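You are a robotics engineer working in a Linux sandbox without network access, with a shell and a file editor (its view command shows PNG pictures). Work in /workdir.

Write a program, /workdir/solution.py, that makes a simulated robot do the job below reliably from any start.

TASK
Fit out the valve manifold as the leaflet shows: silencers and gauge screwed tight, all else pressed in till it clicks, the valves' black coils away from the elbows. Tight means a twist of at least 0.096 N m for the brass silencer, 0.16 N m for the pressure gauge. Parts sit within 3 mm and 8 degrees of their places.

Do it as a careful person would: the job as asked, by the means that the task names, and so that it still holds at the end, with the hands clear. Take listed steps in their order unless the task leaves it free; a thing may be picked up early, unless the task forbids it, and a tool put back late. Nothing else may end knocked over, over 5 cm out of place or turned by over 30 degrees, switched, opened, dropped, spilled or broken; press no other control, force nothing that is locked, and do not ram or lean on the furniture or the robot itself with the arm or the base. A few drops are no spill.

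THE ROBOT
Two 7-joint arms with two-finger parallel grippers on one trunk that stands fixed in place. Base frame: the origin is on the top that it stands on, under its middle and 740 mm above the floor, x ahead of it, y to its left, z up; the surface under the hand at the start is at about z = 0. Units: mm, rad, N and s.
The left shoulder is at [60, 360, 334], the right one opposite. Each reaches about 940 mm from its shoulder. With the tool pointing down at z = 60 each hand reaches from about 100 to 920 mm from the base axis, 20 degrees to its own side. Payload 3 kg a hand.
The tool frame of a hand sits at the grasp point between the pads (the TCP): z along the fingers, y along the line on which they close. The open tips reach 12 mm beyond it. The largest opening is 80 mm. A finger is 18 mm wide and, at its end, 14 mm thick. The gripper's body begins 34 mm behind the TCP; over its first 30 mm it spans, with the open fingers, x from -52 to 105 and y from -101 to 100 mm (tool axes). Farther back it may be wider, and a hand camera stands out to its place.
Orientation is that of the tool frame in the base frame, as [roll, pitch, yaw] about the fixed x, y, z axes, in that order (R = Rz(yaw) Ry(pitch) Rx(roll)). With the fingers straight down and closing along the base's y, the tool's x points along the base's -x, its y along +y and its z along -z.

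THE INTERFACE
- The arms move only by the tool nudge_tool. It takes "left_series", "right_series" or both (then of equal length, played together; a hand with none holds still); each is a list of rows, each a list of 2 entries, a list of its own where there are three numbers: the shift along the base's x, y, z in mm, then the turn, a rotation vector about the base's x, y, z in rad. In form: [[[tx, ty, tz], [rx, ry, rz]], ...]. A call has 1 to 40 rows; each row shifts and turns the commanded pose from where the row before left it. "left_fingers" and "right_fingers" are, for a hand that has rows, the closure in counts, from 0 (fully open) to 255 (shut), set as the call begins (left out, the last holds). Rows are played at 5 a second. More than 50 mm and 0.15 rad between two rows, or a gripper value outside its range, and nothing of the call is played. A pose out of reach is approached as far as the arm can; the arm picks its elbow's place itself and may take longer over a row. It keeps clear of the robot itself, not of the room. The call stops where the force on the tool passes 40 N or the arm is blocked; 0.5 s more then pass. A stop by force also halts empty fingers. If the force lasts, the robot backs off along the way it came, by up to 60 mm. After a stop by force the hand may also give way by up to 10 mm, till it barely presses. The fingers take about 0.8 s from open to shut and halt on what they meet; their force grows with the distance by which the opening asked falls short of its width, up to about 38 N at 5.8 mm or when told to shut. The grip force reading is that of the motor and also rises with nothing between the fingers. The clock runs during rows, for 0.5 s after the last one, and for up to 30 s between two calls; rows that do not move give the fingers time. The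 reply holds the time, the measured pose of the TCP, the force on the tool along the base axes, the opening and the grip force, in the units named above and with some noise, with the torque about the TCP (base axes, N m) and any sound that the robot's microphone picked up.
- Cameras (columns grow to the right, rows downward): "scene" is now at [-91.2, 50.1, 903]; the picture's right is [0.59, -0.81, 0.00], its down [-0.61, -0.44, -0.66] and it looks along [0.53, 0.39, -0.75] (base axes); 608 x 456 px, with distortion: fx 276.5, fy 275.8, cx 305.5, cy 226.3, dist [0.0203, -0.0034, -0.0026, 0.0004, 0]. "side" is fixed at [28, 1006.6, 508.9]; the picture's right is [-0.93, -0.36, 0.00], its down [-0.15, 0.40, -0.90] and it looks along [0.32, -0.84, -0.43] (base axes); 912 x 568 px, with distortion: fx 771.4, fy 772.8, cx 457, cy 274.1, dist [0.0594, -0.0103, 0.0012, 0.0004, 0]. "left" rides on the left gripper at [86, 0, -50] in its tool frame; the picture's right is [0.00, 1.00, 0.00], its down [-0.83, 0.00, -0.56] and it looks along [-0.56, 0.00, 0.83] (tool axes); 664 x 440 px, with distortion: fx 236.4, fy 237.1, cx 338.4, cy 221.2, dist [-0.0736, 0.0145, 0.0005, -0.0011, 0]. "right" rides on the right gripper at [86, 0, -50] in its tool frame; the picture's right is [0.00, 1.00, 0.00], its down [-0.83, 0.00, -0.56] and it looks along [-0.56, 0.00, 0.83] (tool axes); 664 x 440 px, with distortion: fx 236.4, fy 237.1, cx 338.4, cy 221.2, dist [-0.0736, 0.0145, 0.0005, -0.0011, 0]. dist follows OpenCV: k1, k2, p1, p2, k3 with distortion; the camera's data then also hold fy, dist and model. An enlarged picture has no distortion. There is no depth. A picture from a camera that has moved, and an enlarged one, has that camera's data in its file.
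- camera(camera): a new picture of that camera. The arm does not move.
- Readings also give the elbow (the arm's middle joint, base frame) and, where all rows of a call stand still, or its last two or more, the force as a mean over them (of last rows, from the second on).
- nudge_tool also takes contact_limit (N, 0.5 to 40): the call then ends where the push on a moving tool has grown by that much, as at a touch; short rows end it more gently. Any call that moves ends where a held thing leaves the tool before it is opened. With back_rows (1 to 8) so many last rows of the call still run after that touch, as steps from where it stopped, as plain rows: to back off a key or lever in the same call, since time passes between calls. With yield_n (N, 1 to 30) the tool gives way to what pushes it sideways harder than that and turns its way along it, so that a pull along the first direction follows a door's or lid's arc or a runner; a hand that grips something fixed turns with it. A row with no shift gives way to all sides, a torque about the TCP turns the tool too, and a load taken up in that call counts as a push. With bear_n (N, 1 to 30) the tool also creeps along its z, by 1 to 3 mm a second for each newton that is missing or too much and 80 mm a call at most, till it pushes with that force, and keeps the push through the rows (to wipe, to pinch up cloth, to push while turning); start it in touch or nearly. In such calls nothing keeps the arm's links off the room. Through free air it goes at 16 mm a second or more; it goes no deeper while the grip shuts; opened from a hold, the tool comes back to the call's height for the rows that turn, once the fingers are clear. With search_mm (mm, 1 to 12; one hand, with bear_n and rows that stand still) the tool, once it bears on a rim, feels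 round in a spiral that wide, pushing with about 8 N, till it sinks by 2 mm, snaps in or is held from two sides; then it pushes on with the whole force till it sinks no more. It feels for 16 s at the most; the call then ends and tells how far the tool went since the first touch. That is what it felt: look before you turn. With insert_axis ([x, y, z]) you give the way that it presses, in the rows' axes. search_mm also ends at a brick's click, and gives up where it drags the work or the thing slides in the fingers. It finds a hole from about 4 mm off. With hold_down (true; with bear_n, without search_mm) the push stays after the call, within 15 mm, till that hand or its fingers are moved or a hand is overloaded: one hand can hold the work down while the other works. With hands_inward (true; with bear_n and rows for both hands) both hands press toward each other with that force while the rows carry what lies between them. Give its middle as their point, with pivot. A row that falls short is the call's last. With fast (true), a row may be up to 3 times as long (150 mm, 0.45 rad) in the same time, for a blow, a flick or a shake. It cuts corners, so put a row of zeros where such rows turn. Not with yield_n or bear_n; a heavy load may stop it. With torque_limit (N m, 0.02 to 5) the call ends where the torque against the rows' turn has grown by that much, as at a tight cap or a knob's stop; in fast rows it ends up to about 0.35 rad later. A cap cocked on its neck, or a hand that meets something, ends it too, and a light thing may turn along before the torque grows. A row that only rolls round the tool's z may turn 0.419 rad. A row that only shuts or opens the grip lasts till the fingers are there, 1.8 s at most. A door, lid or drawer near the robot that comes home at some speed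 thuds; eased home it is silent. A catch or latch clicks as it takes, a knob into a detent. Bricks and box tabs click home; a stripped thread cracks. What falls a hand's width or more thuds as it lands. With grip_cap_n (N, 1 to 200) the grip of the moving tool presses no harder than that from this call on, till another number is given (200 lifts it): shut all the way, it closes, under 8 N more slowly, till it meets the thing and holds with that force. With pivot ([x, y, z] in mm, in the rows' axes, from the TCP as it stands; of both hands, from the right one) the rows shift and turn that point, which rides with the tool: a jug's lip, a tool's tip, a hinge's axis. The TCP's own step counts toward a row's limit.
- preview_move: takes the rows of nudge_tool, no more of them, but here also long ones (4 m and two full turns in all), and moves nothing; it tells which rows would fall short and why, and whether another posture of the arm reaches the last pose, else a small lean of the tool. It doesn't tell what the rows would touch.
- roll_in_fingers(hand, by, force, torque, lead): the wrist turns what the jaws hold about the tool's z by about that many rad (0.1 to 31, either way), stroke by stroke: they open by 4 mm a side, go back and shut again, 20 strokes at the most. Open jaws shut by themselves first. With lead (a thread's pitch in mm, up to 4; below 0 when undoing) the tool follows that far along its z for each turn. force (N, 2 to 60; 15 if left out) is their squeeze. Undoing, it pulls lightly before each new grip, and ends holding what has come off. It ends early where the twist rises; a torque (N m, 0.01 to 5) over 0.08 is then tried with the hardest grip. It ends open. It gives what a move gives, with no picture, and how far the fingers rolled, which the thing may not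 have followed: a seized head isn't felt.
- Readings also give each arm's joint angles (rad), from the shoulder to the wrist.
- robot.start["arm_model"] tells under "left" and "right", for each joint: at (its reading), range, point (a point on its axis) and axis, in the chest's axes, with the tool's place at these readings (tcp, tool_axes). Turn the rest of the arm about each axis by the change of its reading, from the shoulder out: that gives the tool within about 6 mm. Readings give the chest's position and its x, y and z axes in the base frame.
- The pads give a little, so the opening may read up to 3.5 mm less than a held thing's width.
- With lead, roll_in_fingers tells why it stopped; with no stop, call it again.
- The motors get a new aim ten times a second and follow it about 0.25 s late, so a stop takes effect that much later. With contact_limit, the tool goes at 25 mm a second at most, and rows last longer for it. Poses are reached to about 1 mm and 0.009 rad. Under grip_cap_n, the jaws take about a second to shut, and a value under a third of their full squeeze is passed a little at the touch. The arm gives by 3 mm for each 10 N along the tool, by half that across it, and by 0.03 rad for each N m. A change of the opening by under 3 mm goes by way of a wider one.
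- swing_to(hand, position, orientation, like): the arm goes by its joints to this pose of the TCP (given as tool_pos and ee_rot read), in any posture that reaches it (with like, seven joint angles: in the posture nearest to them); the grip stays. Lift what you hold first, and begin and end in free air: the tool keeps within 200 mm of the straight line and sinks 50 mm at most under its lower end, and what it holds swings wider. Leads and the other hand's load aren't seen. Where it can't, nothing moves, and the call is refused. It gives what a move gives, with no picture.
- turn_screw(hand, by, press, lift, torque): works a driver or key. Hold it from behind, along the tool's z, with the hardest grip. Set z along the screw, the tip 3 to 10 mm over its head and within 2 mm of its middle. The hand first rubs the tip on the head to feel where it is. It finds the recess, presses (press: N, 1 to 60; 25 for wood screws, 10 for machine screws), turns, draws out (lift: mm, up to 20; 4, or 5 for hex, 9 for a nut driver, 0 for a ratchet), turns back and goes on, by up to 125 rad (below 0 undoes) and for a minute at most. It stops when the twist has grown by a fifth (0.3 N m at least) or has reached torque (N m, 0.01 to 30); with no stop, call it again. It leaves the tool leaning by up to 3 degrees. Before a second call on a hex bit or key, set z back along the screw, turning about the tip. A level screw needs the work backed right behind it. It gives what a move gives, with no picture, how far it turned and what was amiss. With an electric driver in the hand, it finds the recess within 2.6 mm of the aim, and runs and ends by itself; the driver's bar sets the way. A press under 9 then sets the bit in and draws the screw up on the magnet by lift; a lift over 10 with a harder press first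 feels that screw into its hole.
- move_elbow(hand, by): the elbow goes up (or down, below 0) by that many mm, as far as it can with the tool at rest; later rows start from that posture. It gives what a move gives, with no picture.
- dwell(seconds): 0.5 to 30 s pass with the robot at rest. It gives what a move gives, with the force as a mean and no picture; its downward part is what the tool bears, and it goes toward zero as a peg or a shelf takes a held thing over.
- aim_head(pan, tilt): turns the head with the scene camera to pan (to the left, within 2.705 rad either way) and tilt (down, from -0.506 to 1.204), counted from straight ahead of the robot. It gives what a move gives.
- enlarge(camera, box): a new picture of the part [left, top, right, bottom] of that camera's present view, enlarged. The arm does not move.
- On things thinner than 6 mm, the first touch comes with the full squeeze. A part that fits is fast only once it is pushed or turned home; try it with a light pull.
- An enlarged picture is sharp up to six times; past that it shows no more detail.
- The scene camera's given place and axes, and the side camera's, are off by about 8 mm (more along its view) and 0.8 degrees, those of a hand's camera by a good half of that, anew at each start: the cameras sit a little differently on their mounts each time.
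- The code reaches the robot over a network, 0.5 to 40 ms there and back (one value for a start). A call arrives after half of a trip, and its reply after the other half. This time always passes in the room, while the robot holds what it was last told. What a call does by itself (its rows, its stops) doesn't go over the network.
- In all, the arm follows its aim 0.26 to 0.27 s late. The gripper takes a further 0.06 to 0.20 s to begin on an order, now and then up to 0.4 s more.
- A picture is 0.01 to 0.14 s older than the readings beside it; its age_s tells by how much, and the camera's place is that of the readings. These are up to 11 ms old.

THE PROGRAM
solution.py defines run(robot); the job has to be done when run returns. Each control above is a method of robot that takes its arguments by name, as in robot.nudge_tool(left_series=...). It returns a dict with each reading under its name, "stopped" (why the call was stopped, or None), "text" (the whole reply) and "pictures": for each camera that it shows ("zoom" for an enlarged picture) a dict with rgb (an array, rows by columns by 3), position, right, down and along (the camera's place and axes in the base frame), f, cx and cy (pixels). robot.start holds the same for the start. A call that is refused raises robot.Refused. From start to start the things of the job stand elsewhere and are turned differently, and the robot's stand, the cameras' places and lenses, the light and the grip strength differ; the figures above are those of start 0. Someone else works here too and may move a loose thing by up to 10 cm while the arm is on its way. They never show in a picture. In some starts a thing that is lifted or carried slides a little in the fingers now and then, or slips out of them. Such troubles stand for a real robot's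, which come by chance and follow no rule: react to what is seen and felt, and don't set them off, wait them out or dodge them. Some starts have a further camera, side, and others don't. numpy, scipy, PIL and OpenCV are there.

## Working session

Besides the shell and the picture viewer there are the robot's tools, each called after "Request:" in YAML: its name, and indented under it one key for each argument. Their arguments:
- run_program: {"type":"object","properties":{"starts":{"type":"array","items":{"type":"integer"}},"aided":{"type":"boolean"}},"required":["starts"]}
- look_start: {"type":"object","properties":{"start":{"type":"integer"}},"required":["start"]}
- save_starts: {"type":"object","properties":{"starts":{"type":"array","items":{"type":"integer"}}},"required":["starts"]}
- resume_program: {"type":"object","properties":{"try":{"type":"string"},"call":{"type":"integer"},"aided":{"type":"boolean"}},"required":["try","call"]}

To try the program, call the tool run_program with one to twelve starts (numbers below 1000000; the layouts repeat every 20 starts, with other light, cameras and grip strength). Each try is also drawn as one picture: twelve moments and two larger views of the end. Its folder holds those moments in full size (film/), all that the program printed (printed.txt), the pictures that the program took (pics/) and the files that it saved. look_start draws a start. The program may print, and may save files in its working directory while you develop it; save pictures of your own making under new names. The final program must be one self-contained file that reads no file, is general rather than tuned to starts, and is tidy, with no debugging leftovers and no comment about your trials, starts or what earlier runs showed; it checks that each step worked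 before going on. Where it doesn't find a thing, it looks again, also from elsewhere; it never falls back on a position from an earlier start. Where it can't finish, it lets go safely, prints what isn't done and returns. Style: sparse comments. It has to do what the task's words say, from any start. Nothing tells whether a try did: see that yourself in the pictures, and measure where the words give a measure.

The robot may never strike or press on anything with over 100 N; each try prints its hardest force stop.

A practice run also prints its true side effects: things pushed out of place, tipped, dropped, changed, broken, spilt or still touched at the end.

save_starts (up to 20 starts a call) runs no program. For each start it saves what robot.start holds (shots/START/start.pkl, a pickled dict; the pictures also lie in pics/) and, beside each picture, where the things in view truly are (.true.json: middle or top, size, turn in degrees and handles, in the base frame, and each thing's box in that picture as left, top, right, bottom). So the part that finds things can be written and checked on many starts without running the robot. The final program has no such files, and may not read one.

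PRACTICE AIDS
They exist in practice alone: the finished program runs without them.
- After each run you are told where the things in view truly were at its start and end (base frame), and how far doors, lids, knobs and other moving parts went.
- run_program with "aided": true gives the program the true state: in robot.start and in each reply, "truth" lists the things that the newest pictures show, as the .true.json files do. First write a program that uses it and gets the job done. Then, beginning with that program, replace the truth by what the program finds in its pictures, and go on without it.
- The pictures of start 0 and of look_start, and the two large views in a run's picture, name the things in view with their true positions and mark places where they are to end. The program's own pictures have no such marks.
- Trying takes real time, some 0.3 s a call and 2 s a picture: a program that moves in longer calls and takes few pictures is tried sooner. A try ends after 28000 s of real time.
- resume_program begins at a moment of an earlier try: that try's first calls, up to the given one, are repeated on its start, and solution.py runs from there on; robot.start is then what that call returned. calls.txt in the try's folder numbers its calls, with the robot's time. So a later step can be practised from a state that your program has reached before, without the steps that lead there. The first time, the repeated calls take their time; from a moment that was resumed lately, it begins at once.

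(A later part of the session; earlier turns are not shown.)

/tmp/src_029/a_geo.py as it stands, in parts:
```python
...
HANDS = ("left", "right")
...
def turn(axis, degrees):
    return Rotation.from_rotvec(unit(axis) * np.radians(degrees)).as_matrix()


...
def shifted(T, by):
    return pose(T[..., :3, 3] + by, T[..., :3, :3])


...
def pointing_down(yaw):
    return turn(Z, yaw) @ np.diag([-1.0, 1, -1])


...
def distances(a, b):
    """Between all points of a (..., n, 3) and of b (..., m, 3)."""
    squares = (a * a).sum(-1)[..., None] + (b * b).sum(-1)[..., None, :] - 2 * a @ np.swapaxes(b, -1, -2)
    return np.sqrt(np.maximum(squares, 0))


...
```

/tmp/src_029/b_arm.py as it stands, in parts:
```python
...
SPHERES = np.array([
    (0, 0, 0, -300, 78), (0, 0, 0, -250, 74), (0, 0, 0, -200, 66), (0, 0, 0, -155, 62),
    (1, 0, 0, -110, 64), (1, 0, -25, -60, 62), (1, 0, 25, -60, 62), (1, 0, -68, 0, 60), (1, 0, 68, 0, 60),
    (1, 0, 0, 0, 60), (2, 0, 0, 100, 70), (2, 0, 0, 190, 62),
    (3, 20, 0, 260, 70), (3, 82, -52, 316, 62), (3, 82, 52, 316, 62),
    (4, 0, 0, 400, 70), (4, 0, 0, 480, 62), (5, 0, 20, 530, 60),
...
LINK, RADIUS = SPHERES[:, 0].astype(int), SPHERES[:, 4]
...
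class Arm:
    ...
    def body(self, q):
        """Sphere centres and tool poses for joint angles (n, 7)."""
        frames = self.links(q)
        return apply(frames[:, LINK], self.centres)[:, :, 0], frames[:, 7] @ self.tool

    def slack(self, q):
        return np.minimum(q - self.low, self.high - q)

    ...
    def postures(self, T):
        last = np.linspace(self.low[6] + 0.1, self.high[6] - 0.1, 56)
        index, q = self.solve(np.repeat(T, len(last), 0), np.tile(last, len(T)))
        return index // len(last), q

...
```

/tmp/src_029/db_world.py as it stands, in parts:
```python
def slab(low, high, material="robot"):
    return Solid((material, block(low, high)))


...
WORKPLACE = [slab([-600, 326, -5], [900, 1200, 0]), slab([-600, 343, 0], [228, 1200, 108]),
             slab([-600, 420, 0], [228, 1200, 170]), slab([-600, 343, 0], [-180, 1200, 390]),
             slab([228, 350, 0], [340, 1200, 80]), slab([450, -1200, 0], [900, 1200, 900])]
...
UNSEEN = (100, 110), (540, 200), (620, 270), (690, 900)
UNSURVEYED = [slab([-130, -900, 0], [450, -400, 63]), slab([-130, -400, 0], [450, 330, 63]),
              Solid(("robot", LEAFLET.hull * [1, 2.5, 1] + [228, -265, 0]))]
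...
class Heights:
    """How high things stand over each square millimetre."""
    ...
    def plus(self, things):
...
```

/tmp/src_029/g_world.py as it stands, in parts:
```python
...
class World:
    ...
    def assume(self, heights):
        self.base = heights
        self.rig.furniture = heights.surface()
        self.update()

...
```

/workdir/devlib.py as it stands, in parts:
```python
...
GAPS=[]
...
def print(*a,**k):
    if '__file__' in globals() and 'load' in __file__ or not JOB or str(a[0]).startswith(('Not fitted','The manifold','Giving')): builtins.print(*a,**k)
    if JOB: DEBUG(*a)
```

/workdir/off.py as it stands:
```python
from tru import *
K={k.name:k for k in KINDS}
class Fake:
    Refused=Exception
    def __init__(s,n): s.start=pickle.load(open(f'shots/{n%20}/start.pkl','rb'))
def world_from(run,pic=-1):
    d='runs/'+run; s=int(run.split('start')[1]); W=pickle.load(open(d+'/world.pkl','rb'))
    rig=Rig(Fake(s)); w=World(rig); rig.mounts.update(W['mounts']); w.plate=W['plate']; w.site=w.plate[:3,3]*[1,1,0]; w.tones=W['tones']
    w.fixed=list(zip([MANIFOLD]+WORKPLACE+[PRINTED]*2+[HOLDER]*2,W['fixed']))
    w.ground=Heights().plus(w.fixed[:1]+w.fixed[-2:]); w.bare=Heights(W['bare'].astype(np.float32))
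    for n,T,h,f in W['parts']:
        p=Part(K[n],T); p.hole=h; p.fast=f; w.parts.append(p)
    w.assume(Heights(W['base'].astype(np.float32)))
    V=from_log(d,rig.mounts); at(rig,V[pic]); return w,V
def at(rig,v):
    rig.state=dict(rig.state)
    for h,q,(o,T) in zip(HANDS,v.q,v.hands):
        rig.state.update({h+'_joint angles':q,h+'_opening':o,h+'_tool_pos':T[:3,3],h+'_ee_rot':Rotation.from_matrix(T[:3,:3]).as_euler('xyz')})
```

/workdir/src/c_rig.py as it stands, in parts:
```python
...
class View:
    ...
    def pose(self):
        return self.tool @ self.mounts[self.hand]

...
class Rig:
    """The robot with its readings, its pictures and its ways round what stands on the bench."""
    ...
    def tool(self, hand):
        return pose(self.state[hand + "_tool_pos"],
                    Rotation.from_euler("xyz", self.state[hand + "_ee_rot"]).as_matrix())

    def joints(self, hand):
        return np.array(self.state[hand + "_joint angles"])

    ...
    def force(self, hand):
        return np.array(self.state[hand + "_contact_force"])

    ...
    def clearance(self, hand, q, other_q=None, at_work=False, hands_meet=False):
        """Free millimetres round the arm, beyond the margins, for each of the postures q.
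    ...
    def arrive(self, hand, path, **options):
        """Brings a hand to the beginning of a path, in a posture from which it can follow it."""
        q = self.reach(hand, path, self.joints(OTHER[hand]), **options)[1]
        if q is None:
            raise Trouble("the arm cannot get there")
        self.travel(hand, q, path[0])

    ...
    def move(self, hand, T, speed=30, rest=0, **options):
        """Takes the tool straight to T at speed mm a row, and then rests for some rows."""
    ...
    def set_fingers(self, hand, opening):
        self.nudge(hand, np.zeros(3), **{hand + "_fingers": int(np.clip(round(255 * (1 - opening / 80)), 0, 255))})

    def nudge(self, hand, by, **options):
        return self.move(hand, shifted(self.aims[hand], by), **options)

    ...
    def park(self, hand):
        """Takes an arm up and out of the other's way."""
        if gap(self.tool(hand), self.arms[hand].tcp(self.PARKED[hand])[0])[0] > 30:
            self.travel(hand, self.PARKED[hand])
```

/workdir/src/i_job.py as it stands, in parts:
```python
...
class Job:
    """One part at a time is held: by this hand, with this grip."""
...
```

View /tmp/f.png

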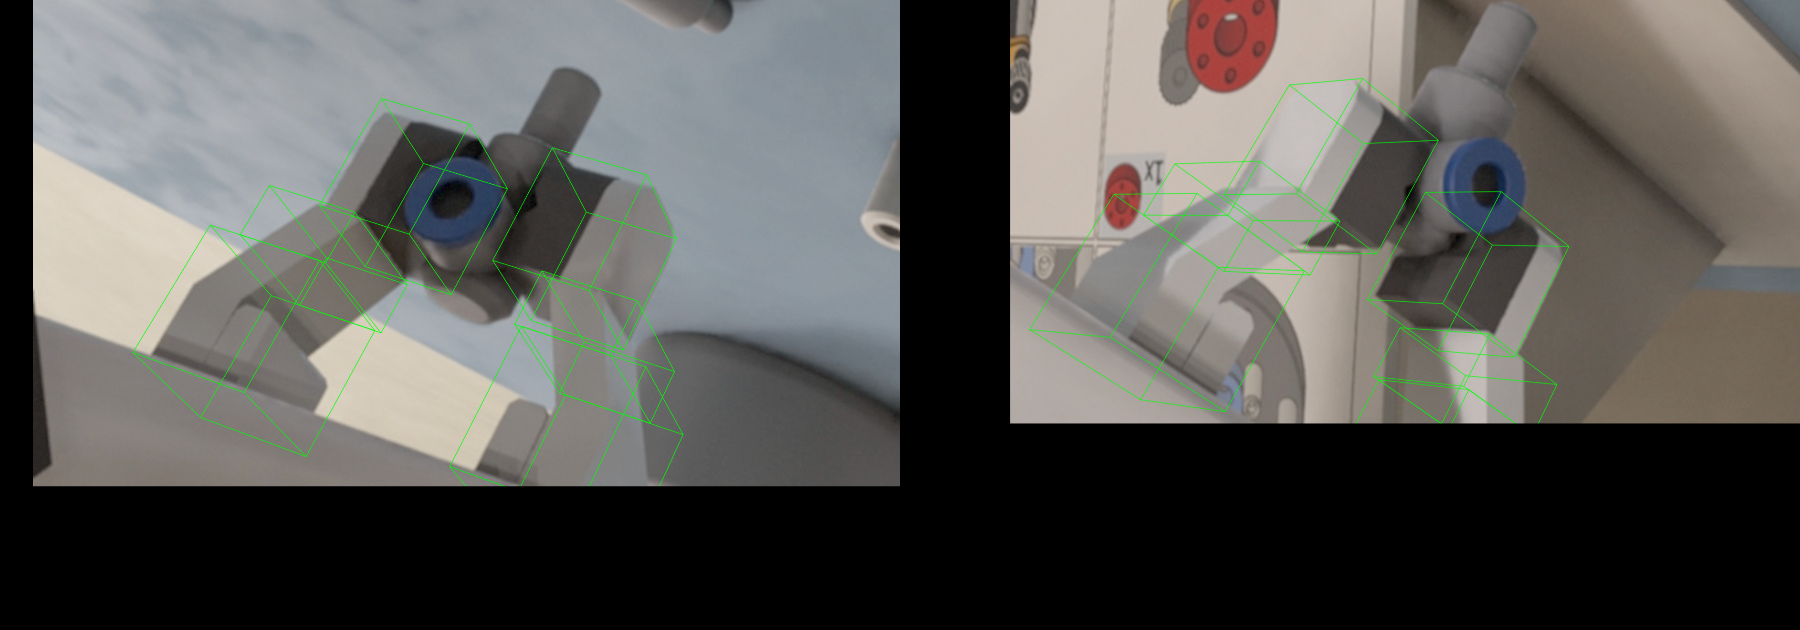

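```bash
cd /workdir && cat > y8.py <<'EOF'
from off import *
w,V=world_from('030_start52'); w.known=w.base
for h in HANDS: w.rig.state[h+'_joint angles']=Rig.PARKED[h]; w.rig.state[h+'_opening']=14
print(w.rig.arms['right'].low.round(2),w.rig.arms['right'].high.round(2))
for lean in (0,8,12,15,17):
  for z in (50,72,97):
    T=pose([217+(50-45)*np.tan(np.radians(lean)),413,z],pointing_down(0))
    if T[0,0]<0: T=T@pose(R=turn(Z,180))
    T=T@pose(R=turn(Y,lean)); 
    if T[0,2]>0: T=T@pose(R=turn(Y,-2*lean))
    arm=w.rig.arms['right']; i,q=arm.postures(T[None]); q=q[(arm.slack(q)>0.1).all(1)]
    res=[]
    for q1 in (0.42,):
        P=Rig.PARKED['left'].copy(); P[0]=q1
        if not len(q): continue
        c=w.rig.clearance('right',q,P,at_work=True); k=c.argmax()
        cen=arm.body(q[k:k+1])[0][0]; oth=w.rig.arms['left'].body(P[None])[0][0]
        D=distances(cen,oth)-RADIUS[:,None]-RADIUS; a,b=np.unravel_index(D.argmin(),D.shape)
        print(lean,z,q1,c[k].round(),q[k].round(2),SPHERES[a],SPHERES[b],cen[a].round(),oth[b].round(),np.sort(D.min(1))[:3].round(), np.sort(D.min(0))[:4].round())
EOF
python y8.py; grep -n "call 7[78][0-9] \|call 76[0-9] " runs/027_start12/debug.txt | cut -c1-150 | head -20; sed -n 770,790p runs/027_start12/calls.txt | cut -c1-330
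```

```text
[-2.86 -1.73 -2.86  0.1  -2.86 -0.58 -3.65] [2.86 1.73 2.86 3.04 2.86 3.12 2.08]
0 50 0.42 -29.0 [ 1.04  1.34  0.73  0.83 -0.77  1.18 -1.54] [  5.   0.  70. 700.  56.] [   1.    0.    0. -110.   64.] [150. 323. 257.] [ 60. 360. 224.] [-17.  12.  26.] [-17. -17. -15.   7.]
0 72 0.42 -30.0 [ 1.04  1.29  0.72  0.86 -0.74  1.2  -1.54] [  5.   0.  70. 700.  56.] [  1.   0. -25. -60.  62.] [150. 323. 279.] [ 70. 383. 274.] [-18.  15.  22.] [-18. -17.  -8.  -4.]
0 97 0.42 -15.0 [ 0.88  1.5   1.33  0.84 -1.36  1.44 -1.44] [  5.   0.  70. 700.  56.] [ 1.  0.  0.  0. 60.] [159. 316. 304.] [ 60. 360. 334.] [-3. 23. 31.] [-3. -3. -3. 15.]
8 50 0.42 -15.0 [ 1.04  1.38  0.76  0.74 -0.65  1.23 -1.64] [  5.   0.  70. 700.  56.] [  1.   0. -25. -60.  62.] [171. 330. 265.] [ 70. 383. 274.] [-3. 24. 52.] [-3.  3.  4. 18.]
8 72 0.42 -4.0 [ 0.91  1.54  1.29  0.73 -1.2   1.4  -1.54] [  5.   0.  70. 700.  56.] [  1.   0. -25. -60.  62.] [180. 323. 286.] [ 70. 383. 274.] [ 8. 42. 58.] [ 8. 14. 19. 20.]
8 97 0.42 -0.0 [ 0.91  1.46  1.2   0.77 -1.08  1.39 -1.54] [  5.   0.  70. 700.  56.] [ 1.  0.  0.  0. 60.] [180. 323. 311.] [ 60. 360. 334.] [12. 44. 57.] [12. 13. 18. 22.]
12 50 0.42 -2.0 [ 0.99  1.52  1.07  0.63 -0.91  1.34 -1.64] [  5.   0.  70. 700.  56.] [  1.   0. -25. -60.  62.] [187. 330. 268.] [ 70. 383. 274.] [10. 38. 69.] [10. 18. 19. 30.]
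12 72 0.42 -1.0 [ 0.98  1.43  0.96  0.69 -0.78  1.32 -1.64] [  5.   0.  70. 700.  56.] [  1.   0. -25. -60.  62.] [187. 330. 290.] [ 70. 383. 274.] [11. 42. 66.] [11. 20. 22. 26.]
12 97 0.42 4.0 [ 0.98  1.37  0.91  0.73 -0.71  1.33 -1.64] [  5.   0.  70. 700.  56.] [ 1.  0.  0.  0. 60.] [187. 330. 315.] [ 60. 360. 334.] [16. 44. 66.] [16. 17. 21. 25.]
15 50 0.42 -1.0 [ 1.08  1.46  0.78  0.56 -0.54  1.32 -1.74] [  5.   0.  70. 700.  56.] [  1.   0. -25. -60.  62.] [191. 338. 272.] [ 70. 383. 274.] [11. 35. 58.] [11. 21. 23. 31.]
15 72 0.42 10.0 [ 0.97  1.57  1.3   0.59 -1.08  1.44 -1.64] [  5.   0.  70. 700.  56.] [  1.   0. -25. -60.  62.] [199. 330. 292.] [ 70. 383. 274.] [22. 51. 77.] [22. 32. 32. 34.]
15 97 0.42 15.0 [ 0.96  1.47  1.13  0.65 -0.88  1.41 -1.64] [  5.   0.  70. 700.  56.] [ 1.  0.  0.  0. 60.] [199. 330. 317.] [ 60. 360. 334.] [27. 53. 76.] [27. 27. 29. 37.]
17 72 0.42 8.0 [ 1.06  1.45  0.83  0.56 -0.56  1.36 -1.74] [  5.   0.  70. 700.  56.] [  1.   0. -25. -60.  62.] [199. 338. 294.] [ 70. 383. 274.] [20. 46. 63.] [20. 29. 30. 33.]
17 97 0.42 22.0 [ 0.96  1.59  1.45  0.56 -1.18  1.51 -1.64] [  5.   0.  70. 700.  56.] [  1.   0. -25. -60.  62.] [206. 330. 317.] [ 70. 383. 274.] [34. 59. 81.] [34. 35. 35. 45.]
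287:6111 #187       call 782 nudge_tool right [221.5, 412.2, 64.3] [0.7, -0.4, -0.3] [0.0, -0.02, 0.0] 13.10 {'stopped': "stopped in row 7 (right hand
289:6118 #187       call 783 nudge_tool right [222.0, 411.7, 56.4] [0.9, -0.7, 0.8] [0.02, -0.02, 0.0] 13.10 {'stopped': 'stopped in row 13 (right han
291:6126 #187       call 784 nudge_tool right [221.9, 412.2, 50.9] [-0.2, -1.0, 19.0] [-0.01, 0.06, 0.05] 13.10 {'heard': 'snap'}
770 2836.2 s enlarge
771 2837.4 s enlarge
772 2840.8 s swing_to
773 2843.7 s swing_to
774 2846.6 s swing_to
775 2852.8 s swing_to
776 2855.5 s swing_to
777 2858.3 s swing_to
778 2860.0 s swing_to
779 2860.7 s enlarge
780 2862.9 s nudge_tool
781 2865.2 s nudge_tool
782 2867.8 s nudge_tool
783 2871.5 s nudge_tool
784 2875.3 s nudge_tool
785 2877.1 s nudge_tool
786 2879.7 s nudge_tool
787 2882.0 s nudge_tool
788 2883.5 s nudge_tool
789 2884.3 s enlarge
790 2902.9 s nudge_tool
```

```bash
cd /workdir && cat b.sh devlib.py; sed -n 22,48p runs/030_start52/debug.txt | cut -c1-330
```

```text
#!/bin/bash
cat src/*.py devlib.py "$@" > solution.py && python -c "import ast;ast.parse(open('solution.py').read())"
import pickle,time,json
np.set_printoptions(precision=2,suppress=True,linewidth=200)
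LOG=[]; TAG=["-"]; TRUTH=[None]
def keep(v,tag,**k):
    d={a:b for a,b in v.__dict__.items() if a in('rgb','hand','tool','opening','hands','f','centre','size')}
    d['rgb']=cv2.imencode('.jpg',d['rgb'],[cv2.IMWRITE_JPEG_QUALITY,97,cv2.IMWRITE_JPEG_SAMPLING_FACTOR,cv2.IMWRITE_JPEG_SAMPLING_FACTOR_444])[1]; d.update(tag=tag,**k); LOG.append(d); return v
JOB=[]
def save():
    pickle.dump(LOG,open('log.pkl','wb'))
    if JOB:
        w=JOB[0].world; pickle.dump(dict(mounts=w.rig.mounts,plate=w.plate,tones=w.tones,fixed=[T for _,T in w.fixed or []],parts=[(p.kind.name,p.pose,p.hole,p.fast) for p in w.parts],base=None if w.base is None else w.base.grid.astype(np.float16),bare=None if w.bare is None else w.bare.grid>0),open('world.pkl','wb'))
MAN={0:(295,300),1:(245,150),2:(245,150),3:(295,150),4:(245,150),5:(245,150),6:(295,200),7:(295,200),8:(245,250),9:(295,200),10:(245,150),11:(295,250),12:(245,350),13:(245,150),14:(295,150),15:(245,200),16:(245,150),17:(295,150),18:(245,150),19:(245,250)}
LX=[435.0,413.6,496.3,536.5,512.0,454.5,359.7,451.1,441.6,377.6,543.1,457.5,326.3,523.1,515.4,413.7,330.0,530.8,534.2,435.5]
LY=[518,525.1,452.8,307.9,434.7,406.6,396.3,497.9,505.7,496.1,395.2,528.6,473,309.4,338.4,523.9,420.7,305.8,428,511.4]
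def which(robot): return int(np.argmin(np.hypot(np.array(LX)-robot.start['left_tool_pos'][0],np.array(LY)-robot.start['left_tool_pos'][1])))
T0=time.time()
def DEBUG(*a):
    def f(x): return f"{x:.2f}" if isinstance(x,(float,np.floating)) else str(x).replace('np.float64','').replace('np.float32','').replace('array','')
    with open('debug.txt','a') as o: __import__('builtins').print(f"{time.time()-T0:.0f} #{len(LOG)}",*map(f,a),file=o)
def local(A,B,axes):
    d=difference(A,B); return np.r_[d[:3]@axes,np.degrees(d[3:]@axes)].round(1)
LONG={'blue valve':'blue valve','orange valve':'orange valve','green valve':'green valve','blanking module':'blanking module','silencer':'brass silencer','gauge':'pressure gauge','elbow':'elbow connector','plug':'stop plug'}
def describe(kind,T):
    c=kind.centre(T)+(T[:3,0]*1.25 if kind.name=='elbow' else 0); tilt=np.degrees(np.arccos(np.clip(T[2,2],-1,1))); yaw=np.degrees(np.arctan2(T[1,0],T[0,0]))
    out=f"{kind.name} {c.round(1)} t{tilt:.1f} y{yaw:.0f}"
    ts=[t for t in (LOG[-1].get('truth') or [] if LOG else []) if t['name']==LONG[kind.name]]
    if ts:
        t=min(ts,key=lambda t:np.linalg.norm(t['centre']-c)); out+=f" ERR{(c-t['centre']).round(1)} t{t.get('tilt')} y{(t.get('yaw',0)+270)%360-180:.0f}"
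    return out
GAPS=[]
NCALL=[0]
def NOTE(name,args,r):
    NCALL[0]+=1
    extra={k:str(v)[:150] for k,v in r.items() if v is not None and ' times; ' not in k and 'allow a turn' not in k and not k.startswith(('stops so far','left_','right_','chest','head','text','time','pictures','truth','arm_model'))}
    if extra:
        h='left' if args.get('hand')=='left' or 'left_series' in args else 'right'
        DEBUG("      call",NCALL[0],name,h,r.get(h+'_tool_pos'),r.get(h+'_contact_force'),r.get(h+'_wrist_torque'),r.get(h+'_opening'),extra)
def SAY(*a):
    DEBUG(f"[c{NCALL[0]}]",*a)
import builtins
def print(*a,**k):
    if '__file__' in globals() and 'load' in __file__ or not JOB or str(a[0]).startswith(('Not fitted','The manifold','Giving')): builtins.print(*a,**k)
    if JOB: DEBUG(*a)
658 #60 [c127] pick silencer [354.9  82.9  21.7] t0.4 y26 left 4.01 18 31.00 0.41 False False
697 #61 [c134]  hover 1.57 [ 0.9  0.3  0.1 -0.   0.1  0.1]
722 #63    held 1.62 1.62 [ 0.7 -0.1 -1.1  0.4 -0.2 -0.3] [ 0.6 -0.2 -1.2  0.8 -0.8 -1.7]
722 #63 [c144] held silencer [353.   82.2  91.7] t0.3 y26 1.62 16.80
724 #63 [c144] onward 3.97 inf
724 #63 [c144] insert left 3.97 27.00 0.48 [-0.93  0.16 27.68]
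748 #63   swing dev left [-0.21  0.03  0.73  2.44  1.31 -0.    0.16] [ 0.35 -0.01 -0.35 -0.    0.03  0.01 -0.03]
750 #63   swing dev left [-0.45  0.    0.86  2.31  1.99 -0.18  0.1 ] [ 0.54 -0.01 -0.53  0.03 -0.12  0.01  0.13]
751 #63 [c150] refused left [ 0.09 -0.01  0.33  2.34  1.87 -0.18  0.23] [-1.04 -0.02  1.34  2.18  2.65 -0.37  0.07] 2 [-0.   -0.46  0.    0.96  0.    1.29  0.  ] swing_to was refused: it found no way there; nothing moved
753 #63   swing dev left [-0.48 -0.01  0.83  2.26  2.26 -0.28  0.15] [ 0.56  0.   -0.56  0.01 -0.03 -0.01  0.03]
756 #63   swing dev left [-1.04 -0.02  1.34  2.18  2.65 -0.37  0.07] [ 1.12  0.01 -1.1   0.01 -0.05 -0.    0.05]
765 #64 [c155]  glance 1.39 1.53 [-1.1  0.1  0.3 -0.1 -0.1 -0. ]
771 #64       call 158 nudge_tool left [223.1, 459.1, 61.1] [-0.4, 0.0, 0.2] [0.0, 0.0, 0.0] 16.80 {'stopped': "stopped in row 5 (left hand): the force on the tool changed by as much as was asked; the commanded pose now lies on the row's line, as far along as th", 'stopped in row 5 (left hand)': "the force on the tool changed by
771 #64 [c158]  lowered 1.58 [-0.4  0.   0.2]
777 #64       call 159 nudge_tool left [223.8, 459.1, 54.7] [0.0, -1.1, 1.7] [-0.01, -0.02, 0.01] 16.80 {'stopped': 'stopped in row 13 (left hand): the force on the tool passed its limit at 40 N (the readings are from after the stop); the commanded pose is now the me', 'stops so far': '1, the hardest at 40 N', 'stopped in row 13
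777 #64 [c159]  searched 7.98 [ 0.  -1.1  1.7] [ 1.  -0.1  1.   0.5  0.1  0.2] {'yield_n': 1}
783 #64       call 160 nudge_tool left [224.0, 459.1, 55.6] [-0.7, 0.5, 0.4] [-0.03, -0.01, 0.0] 16.80 {'stops so far': '1, the hardest at 40 N'}
783 #64 [c160]  pressed [-0.7  0.5  0.4] 1.92 False
784 #64       call 161 nudge_tool left [224.0, 459.1, 55.7] [1.2, -1.2, -1.7] [-0.02, -0.02, 0.02] 16.80 {'stops so far': '1, the hardest at 40 N'}
852 #64       call 162 roll_in_fingers left [223.6, 459.2, 54.8] [0.3, 0.3, -0.4] [-0.01, -0.02, 0.06] 28.00 {'stops so far': '1, the hardest at 40 N', 'fingers rolled': '7.505', 'strokes': '7'}
912 #64       call 163 roll_in_fingers left [224.0, 458.9, 56.1] [-0.1, 0.9, -0.1] [-0.01, 0.04, -0.02] 28.60 {'stops so far': '1, the hardest at 40 N', 'fingers rolled': '7.156', 'strokes': '7'}
983 #64       call 164 roll_in_fingers left [224.0, 458.7, 55.7] [-0.6, 0.5, 0.2] [0.0, -0.02, 0.01] 28.30 {'stops so far': '1, the hardest at 40 N', 'fingers rolled': '7.33', 'strokes': '7'}
1039 #64       call 165 roll_in_fingers left [224.3, 459.2, 55.8] [0.4, -1.0, -0.9] [0.0, -0.01, 0.0] 28.30 {'stopped': 'the twist at the wrist rose to the torque asked for', 'stops so far': '1, the hardest at 40 N', 'fingers rolled': '4.904', 'strokes': '6'}
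1040 #64       call 166 nudge_tool left [224.3, 459.2, 55.8] [-0.2, 0.0, -1.2] [-0.02, 0.0, -0.02] 28.30 {'stops so far': '1, the hardest at 40 N'}
1041 #64       call 167 nudge_tool left [223.9, 459.6, 72.0] [0.8, -0.2, -0.3] [0.05, -0.02, 0.05] 28.30 {'stops so far': '1, the hardest at 40 N'}
1042 #64       call 168 nudge_tool left [254.4, 477.9, 106.9] [-0.4, 0.6, -0.3] [0.0, 0.01, 0.01] 28.30 {'stops so far': '1, the hardest at 40 N'}
1045 #65 [c169]  judged silencer [224.3 458.4  40.3] t0.0 y-2 1.64 0.33 [False False] True
```

```bash
cd /workdir && sed -n 325,350p runs/030_start52/debug.txt | cut -c1-400; sed -n 366,400p runs/030_start52/debug.txt | cut -c1-400;
```

```text
2026 #107 [c412] onward 4.52 inf
2026 #107 [c412] insert left 4.52 65.00 1.20 [14.48  0.25 20.16]
2031 #107       call 413 swing_to right [548.1, 30.5, 638.9] [-0.1, -0.8, -1.0] [0.01, -0.02, 0.03] 64.80 {'stops so far': '1, the hardest at 40 N'}
2035 #107       call 414 swing_to right [329.4, -360.0, 1069.0] [-0.6, -0.2, 0.2] [-0.01, 0.01, -0.04] 64.80 {'stops so far': '1, the hardest at 40 N'}
2045 #107       call 415 swing_to left [446.0, 102.6, 244.2] [0.4, -0.6, -0.2] [-0.02, 0.01, -0.02] 55.60 {'stops so far': '1, the hardest at 40 N'}
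2045 #107 [c415] refused left [ 0.96 -0.19 -0.6   2.71 -1.25 -0.04 -0.22] [ 0.75  0.03 -1.09  2.73 -2.65 -0.36  0.87] 2 [ 0.   -0.46  0.    0.96  0.    1.29 -0.  ] swing_to was refused: it found no way there; nothing moved
2048 #107       call 416 swing_to left [417.7, 229.3, 171.7] [-0.7, 0.6, -1.1] [0.01, 0.01, -0.01] 55.60 {'stops so far': '1, the hardest at 40 N'}
2051 #107       call 417 swing_to left [319.3, 382.1, 122.5] [1.3, 0.0, -0.8] [-0.03, 0.0, 0.02] 55.60 {'stops so far': '1, the hardest at 40 N'}
2054 #107       call 418 swing_to left [297.9, 380.5, 100.0] [-0.4, 0.2, -1.3] [0.03, 0.01, 0.0] 55.60 {'stops so far': '1, the hardest at 40 N'}
2056 #108 [c419]  glance 1.56 1.54 [ 0.1 -0.2  0.  -0.1 -0.1 -0.1]
2058 #108       call 420 nudge_tool left [264.8, 377.2, 66.6] [0.4, 0.0, -0.9] [0.0, 0.02, 0.01] 55.60 {'stops so far': '1, the hardest at 40 N'}
2060 #108       call 421 nudge_tool left [264.7, 377.3, 62.5] [0.2, 0.4, -1.3] [-0.02, 0.0, 0.0] 55.60 {'stops so far': '1, the hardest at 40 N'}
2064 #108       call 422 nudge_tool left [265.3, 377.1, 56.7] [-1.2, -0.2, 1.0] [-0.07, 0.03, 0.04] 55.60 {'stopped': "stopped in row 8 (left hand): the force on the tool changed by as much as was asked; the commanded pose now lies on the row's line, as far along as th", 'stops so far': '1, the hardest at 40 N', 'stopped in row 8 (left hand)': "the force on the tool changed by as much as was asked
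2064 #108 [c422]  lowered 1.46 [-1.2 -0.2  1. ]
2067 #108       call 423 nudge_tool left [264.5, 376.6, 53.9] [-0.7, -0.1, 1.3] [-0.03, 0.01, 0.02] 55.60 {'left hand out of reach, approached as far as the arm can': "row 3 (row 3: the arm would meet the robot's body; short by 0.0 mm and 0.0 rad)", 'stops so far': '1, the hardest at 40 N'}
2067 #108 [c423]  searched 4.26 [-0.7 -0.1  1.3] [ 1.1 -0.8  7.7 -0.1 -0.1 -0.1] {'yield_n': 1}
2068 #108       call 424 nudge_tool left [264.2, 376.5, 53.3] [0.0, -0.3, 2.5] [-0.01, 0.01, -0.03] 55.60 {'left hand out of reach, approached as far as the arm can': "row 1 (row 1: the arm would meet the robot's body; short by 0.0 mm and 0.0 rad)", 'stops so far': '1, the hardest at 40 N'}
2068 #108 [c424]  pressed [ 0.  -0.3  2.5] 7.14 False
2075 #108       call 425 nudge_tool left [264.3, 377.0, 45.4] [0.3, 1.4, 32.8] [-0.01, 0.07, -0.07] 55.60 {'heard': 'snap', 'stops so far': '1, the hardest at 40 N'}
2075 #108 [c425]  pressed [ 0.3  1.4 32.8] -0.76 True
2078 #108       call 426 nudge_tool left [264.5, 376.8, 47.7] [-2.7, -1.7, -10.6] [-0.05, 0.06, 0.03] 55.60 {'stops so far': '1, the hardest at 40 N'}
2079 #108       call 427 nudge_tool left [264.5, 376.8, 47.7] [0.0, 0.2, 0.5] [0.0, -0.01, -0.02] 64.60 {'stops so far': '1, the hardest at 40 N'}
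2080 #108       call 428 nudge_tool left [263.8, 377.0, 70.5] [0.0, -0.3, 0.0] [0.01, 0.0, -0.01] 64.60 {'stops so far': '1, the hardest at 40 N'}
2082 #108       call 429 nudge_tool left [299.2, 380.5, 102.7] [0.3, 0.0, -0.6] [-0.01, 0.01, 0.05] 64.60 {'stops so far': '1, the hardest at 40 N'}
2084 #109 [c430]  judged orange valve [265.3 376.7  42.8] t0.1 y2 1.29 1.87 [False False] True
2086 #109 [c430]  ahead elbow 13.08 inf
2127 #112 [c444] onward 3.64 inf
2127 #112 [c444] insert left 3.64 65.00 0.34 [14.98  0.48 14.58]
2132 #112       call 445 swing_to right [528.9, 261.9, 606.6] [0.9, 0.4, 0.1] [-0.01, 0.01, -0.02] 64.80 {'stops so far': '1, the hardest at 40 N'}
2138 #112       call 446 swing_to right [331.3, -359.7, 1069.4] [0.1, 0.6, -0.2] [-0.02, -0.03, 0.02] 64.80 {'stops so far': '1, the hardest at 40 N'}
2148 #112       call 447 swing_to left [509.0, 353.8, 204.7] [-0.1, 0.6, -0.5] [0.0, 0.0, 0.03] 54.90 {'stops so far': '1, the hardest at 40 N'}
2148 #112 [c447] refused left [ 0.12 -0.15 -0.21  2.78 -0.64  0.08 -1.16] [ 0.71 -0.06 -0.78  2.75 -1.64 -0.13 -0.07] 2 [ 0.02 -0.45 -0.    0.95 -0.02  1.3   0.01] swing_to was refused: it found no way there; nothing moved
2151 #112       call 448 swing_to left [492.0, 300.8, 189.3] [0.6, 1.4, 0.4] [-0.06, 0.08, -0.08] 54.90 {'stops so far': '1, the hardest at 40 N'}
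2153 #112       call 449 swing_to left [445.4, 264.0, 164.4] [0.6, 0.0, -1.1] [0.0, -0.04, 0.02] 54.90 {'stops so far': '1, the hardest at 40 N'}
2153 #112 [c449] refused left [ 0.63 -0.06 -0.7   2.76 -1.63 -0.13 -0.08] [ 1.31  0.03 -1.35  2.72 -2.64 -0.34  1.02] 2 [ 0.02 -0.45 -0.    0.95 -0.02  1.3   0.01] swing_to was refused: it found no way there; nothing moved
2156 #112       call 450 swing_to left [381.8, 261.5, 139.6] [0.7, 0.3, -0.8] [-0.05, -0.05, 0.04] 54.90 {'stops so far': '1, the hardest at 40 N'}
2156 #112   swing dev left [ 0.97 -0.02 -1.02  2.74 -2.14 -0.23  0.47] [-0.38 -0.    0.37  0.01  0.04 -0.   -0.04]
2159 #112       call 451 swing_to left [323.2, 303.8, 123.6] [-0.2, 0.5, 0.0] [0.0, 0.02, 0.0] 54.90 {'stops so far': '1, the hardest at 40 N'}
2159 #112   swing dev left [ 1.31  0.03 -1.35  2.72 -2.64 -0.34  1.02] [-0.7  -0.02  0.72 -0.01 -0.07  0.01  0.08]
2162 #112       call 452 swing_to left [264.2, 341.4, 93.7] [-1.4, 0.1, -0.5] [-0.03, 0.04, -0.02] 54.90 {'stops so far': '1, the hardest at 40 N'}
2164 #113 [c453]  glance 1.05 1.23 [ 0.2  0.   0.3  0.  -0.3  0.5]
2165 #113       call 454 nudge_tool left [263.7, 342.3, 87.2] [-0.2, 0.4, -0.2] [0.0, 0.0, -0.02] 54.90 {'left hand out of reach, approached as far as the arm can': "row 1 (row 1: the arm would meet the robot's body; short by 11.0 mm and 0.0 rad)", 'stops so far': '1, the hardest at 40 N'}
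2165 #113 blanking module: the hand did not get there: None
2165 #113 [c454] TROUBLE the hand did not get there: None 
2167 #113       call 455 nudge_tool left [263.6, 342.3, 87.1] [-0.1, 1.0, -0.5] [-0.03, 0.03, -0.01] 54.90 {'stops so far': '1, the hardest at 40 N'}
2172 #113       call 456 swing_to right [565.3, 145.3, 599.0] [-0.5, -1.0, -0.7] [0.01, 0.03, 0.01] 64.80 {'stops so far': '1, the hardest at 40 N'}
2175 #113       call 457 swing_to right [373.1, 214.3, 176.1] [-0.6, -0.4, -0.2] [0.0, -0.02, 0.01] 64.80 {'stops so far': '1, the hardest at 40 N'}
2180 #115    held 1.12 1.11 [-0.1  0.   0.2  0.1 -0.1  0.1] [-0.2  0.1  0.2  0.1 -0.4  0.2]
2180 #115 [c459] held blanking module [264.  341.4  75.2] t0.2 y0 1.12 54.90
2181 #115 [c459] onward 7.69 inf
2181 #115 [c459] insert left 7.69 65.00 0.45 [14.93  0.61 14.8 ]
2186 #115       call 460 swing_to right [364.9, 232.5, 292.8] [1.1, 0.0, 0.5] [0.0, 0.0, 0.02] 64.80 {'stops so far': '1, the hardest at 40 N'}
2188 #115       call 461 swing_to right [578.0, -26.0, 730.8] [-0.1, -0.2, 0.4] [0.01, 0.01, -0.03] 64.80 {'stops so far': '1, the hardest at 40 N'}
2192 #115       call 462 swing_to right [331.4, -359.5, 1069.5] [-0.1, -1.4, -0.4] [0.03, -0.01, 0.01] 64.80 {'stops so far': '1, the hardest at 40 N'}
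2193 #115       call 463 nudge_tool left [263.6, 342.1, 92.8] [-0.7, 0.2, 0.1] [-0.03, 0.04, 0.01] 54.90 {'stops so far': '1, the hardest at 40 N'}
2195 #115       call 464 swing_to left [266.6, 250.8, 119.6] [0.2, -0.5, 0.0] [0.02, 0.02, 0.0] 54.90 {'stops so far': '1, the hardest at 40 N'}
2197 #115       call 465 swing_to left [263.8, 341.8, 94.3] [-0.2, 0.2, 0.3] [-0.03, -0.01, 0.06] 54.90 {'stops so far': '1, the hardest at 40 N'}
2200 #116 [c466]  glance 1.06 0.98 [-0.1 -0.   0.1 -0.   0.  -0. ]
2202 #116       call 467 nudge_tool left [263.7, 342.2, 85.6] [0.3, 0.0, -1.6] [-0.01, 0.0, 0.01] 54.90 {'left hand out of reach, approached as far as the arm can': "row 1 (row 1: the arm would meet the robot's body; short by 10.0 mm and 0.0 rad)", 'stops so far': '1, the hardest at 40 N'}
2202 #116 blanking module: the hand did not get there: None
2202 #116 [c467] TROUBLE the hand did not get there: None 
```

```bash
cd /workdir && cat > m_probe.py <<'EOF'
def run(robot):
    job=Job(robot); rig=job.rig; w=job.world; P=__import__('builtins').print
    w.assume(Heights().plus([(slab([x, -700, 0], [800, 900, z]), np.eye(4)) for x, z in UNSEEN]))
    for hand in HANDS:
        rig.nudge(hand, (370 - rig.tool(hand)[2, 3]) * Z, **{hand + "_fingers": 0})
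    for hand in HANDS: rig.park(hand)
    rig.set_fingers('right',14)
    w.site=np.array([250,350,0.])
    w.assume(Heights().plus([(solid, pose(w.site)) for solid in WORKPLACE + UNSURVEYED[2:]]))
    def TT(x,y,z,lean,flip=0):
        return pose([x,y,z],turn(Y,lean)@np.diag([1.,-1,-1])@turn(Z,flip))
    for x,y,z,l0,flip in [(217,413,85,15,0),(217,377,85,15,0),(250,413,85,10,0),(250,413,85,10,90),(250,413,85,10,270),(217,305,85,10,0)]:
        try:
            T=TT(x,y,z,l0,flip); P('---',x,y,z,flip,T[:3,2].round(2))
            rig.arrive('right',[shifted(T,25*Z),T]); rig.move('right',T)
            bad=0
            for lean in np.arange(l0,-16,-2.):
                r=rig.move('right',TT(x,y,z,lean,flip),rest=1)
                rig.clearance('right',rig.joints('right')[None],at_work=True)
                short=[str(v)[:110] for k,v in r.items() if 'out of reach' in k]
                P(lean,np.array([g[0] for g in GAPS]).round()[[0,4,5]],rig.joints('right').round(2),rig.force('right'),r['stopped'],short)
                if short or r['stopped']: break
            rig.move('right',T); rig.move('right',shifted(T,np.array([40,-20,40])))
        except Trouble as t: P('trouble',t)
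EOF
./b.sh m_probe.py
```

```text
(no output)
```

Request:
run_program:
  starts: [12]
  aided: true

```text
start 12: the program ran to its end; ended at 153 s after 129 calls; force stops 0; side effects: none; picture: runs/031_start12/film.png
truly, at the start (base frame, mm): blue valve middle [330.0, 434.0, 27.0], turned -107.0 degrees; orange valve middle [434.0, 632.0, 27.0], turned -158.0 degrees; green valve middle [196.0, 587.0, 27.0], turned -103.0 degrees; blanking module middle [404.0, 501.0, 23.0], turned -91.0 degrees; elbow connector middle [267.0, 174.0, 19.0], turned 13.0 degrees; elbow connector middle [320.0, 300.0, 19.0], turned -149.0 degrees; elbow connector middle [461.0, 293.0, 7.0], turned 146.0 degrees; stop plug middle [440.0, 349.0, 12.0], turned -15.0 degrees; brass silencer middle [355.0, 83.0, 23.0], turned 93.0 degrees; brass silencer middle [321.0, 175.0, 23.0], turned -85.0 degrees; pressure gauge middle [412.0, 102.0, 22.0], turned 71.0 degrees; valve holder middle [405.0, 475.0, 10.0], turned -90.0 degrees; leaflet middle [574.0, -190.0, 133.0], turned -90.0 degrees; leaflet middle [574.0, 350.0, 133.0], turned -90.0 degrees; pin carrier middle [405.0, -65.0, 29.0], turned -75.0 degrees; output flange middle [410.0, 30.0, 7.0], turned -90.0 degrees
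truly, at the end (base frame, mm): blue valve middle [330.0, 434.0, 27.0], turned -107.0 degrees; orange valve middle [434.0, 632.0, 27.0], turned -158.0 degrees; green valve middle [196.0, 587.0, 27.0], turned -103.0 degrees; blanking module middle [404.0, 501.0, 23.0], turned -91.0 degrees; elbow connector middle [267.0, 174.0, 19.0], turned 13.0 degrees; elbow connector middle [320.0, 300.0, 19.0], turned -149.0 degrees; elbow connector middle [461.0, 293.0, 7.0], turned 146.0 degrees; stop plug middle [440.0, 349.0, 12.0], turned -15.0 degrees; brass silencer middle [355.0, 83.0, 23.0], turned 93.0 degrees; brass silencer middle [321.0, 175.0, 23.0], turned -85.0 degrees; pressure gauge middle [412.0, 102.0, 22.0], turned 71.0 degrees; fitting holder middle [405.0, 225.0, 10.0], turned -90.0 degrees; valve holder middle [405.0, 475.0, 10.0], turned -90.0 degrees; ring roller middle [245.0, 35.0, 10.0], turned -90.0 degrees; ring roller middle [190.0, 35.0, 10.0], turned -90.0 degrees; ball bearing middle [320.0, 15.0, 6.0], turned -90.0 degrees
 5.] [ 0.95  1.45  1.08  0.7  -1.07  1.36 -0.  ] [-0.4  0.2 -0.5] None []
--- 250 413 85 270 [-0.17  0.   -0.98]
10.0 [226.   4.  11.] [ 1.13  1.37  0.52  0.55 -0.35  1.33 -3.36] [-0.3 -0.9  0.3] None []
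8.0 [227.   5.  10.] [ 1.13  1.35  0.51  0.58 -0.37  1.31 -3.34] [-0.1 -0.1  0.6] None []
6.0 [228.   5.   7.] [ 1.04  1.36  0.74  0.65 -0.65  1.31 -3.26] [-1.  -0.1  0.2] None []
4.0 [228.   3.   6.] [ 1.01  1.37  0.84  0.7  -0.79  1.31 -3.2 ] [ 0.1  0.1 -0.3] None []
2.0 [227.   2.   5.] [ 0.95  1.44  1.07  0.71 -1.06  1.36 -3.14] [ 0.1 -0.2 -0.1] None []
0.0 [227.   3.   6.] [ 0.95  1.44  1.07  0.7  -1.06  1.36 -3.14] [-0.2 -0.2  0.3] None []
-2.0 [227.   3.   5.] [ 0.94  1.44  1.07  0.73 -1.07  1.35 -3.13] [ 0.4 -0.9 -0.5] None []
-4.0 [227.   3.   5.] [ 0.94  1.44  1.07  0.73 -1.07  1.35 -3.13] [ 0.3 -0.1  1.4] None []
-6.0 [227.   3.   5.] [ 0.94  1.44  1.07  0.73 -1.07  1.35 -3.13] [0.4 0.4 0.1] None []
-8.0 [227.   3.   5.] [ 0.94  1.44  1.07  0.73 -1.07  1.35 -3.13] [ 0.2 -0.1 -0.1] None []
-10.0 [227.   3.   5.] [ 0.94  1.44  1.07  0.73 -1.07  1.35 -3.13] [-0.1  0.5 -0.3] None []
-12.0 [227.   3.   5.] [ 0.94  1.44  1.07  0.73 -1.07  1.35 -3.13] [ 0.5 -0.2 -0.5] None []
-14.0 [227.   3.   5.] [ 0.94  1.44  1.07  0.73 -1.07  1.35 -3.13] [ 0.3 -0.8 -1.2] None []
--- 217 305 85 0 [-0.17  0.   -0.98]
10.0 [214.  21.  28.] [ 1.04  0.78  0.3   1.61 -0.06  0.83 -1.83] [-0.1  0.1  0.3] None []
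8.0 [213.  15.  25.] [ 1.07  0.77  0.28  1.62 -0.09  0.82 -1.8 ] [0.3 0.2 0. ] None []
6.0 [212.  12.  23.] [ 1.09  0.76  0.27  1.63 -0.12  0.8  -1.77] [-0.4 -0.2 -1. ] None []
4.0 [212.   9.  22.] [ 1.11  0.76  0.25  1.63 -0.14  0.79 -1.75] [-0.2 -0.3  0. ] None []
2.0 [211.   7.  20.] [ 1.13  0.75  0.23  1.64 -0.17  0.78 -1.72] [0.2 0.7 0.4] None []
0.0 [210.   5.  18.] [ 1.16  0.74  0.21  1.65 -0.2   0.77 -1.69] [-1.2 -0.3  0.5] None []
-2.0 [209.   5.  18.] [ 1.18  0.74  0.18  1.66 -0.23  0.75 -1.65] [ 0.  -0.7 -1.3] None []
-4.0 [208.   2.  13.] [ 1.21  0.73  0.16  1.66 -0.26  0.75 -1.62] [-0.9 -0.1 -0.3] None []
-6.0 [208.   3.   9.] [ 1.23  0.73  0.14  1.67 -0.29  0.74 -1.59] [ 0.6  0.1 -1. ] None []
-8.0 [207.   2.   5.] [ 1.25  0.72  0.13  1.68 -0.31  0.74 -1.57] [0.  0.5 0.4] None []
-10.0 [207.   2.   5.] [ 1.25  0.72  0.13  1.68 -0.31  0.74 -1.57] [-0.7 -0.3 -0.1] None []
-12.0 [207.   2.   5.] [ 1.25  0.72  0.13  1.68 -0.31  0.74 -1.57] [ 0.4 -0.3  0.6] None []
-14.0 [207.   2.   5.] [ 1.25  0.72  0.13  1.68 -0.31  0.74 -1.57] [-0.6 -0.8  1. ] None []
```

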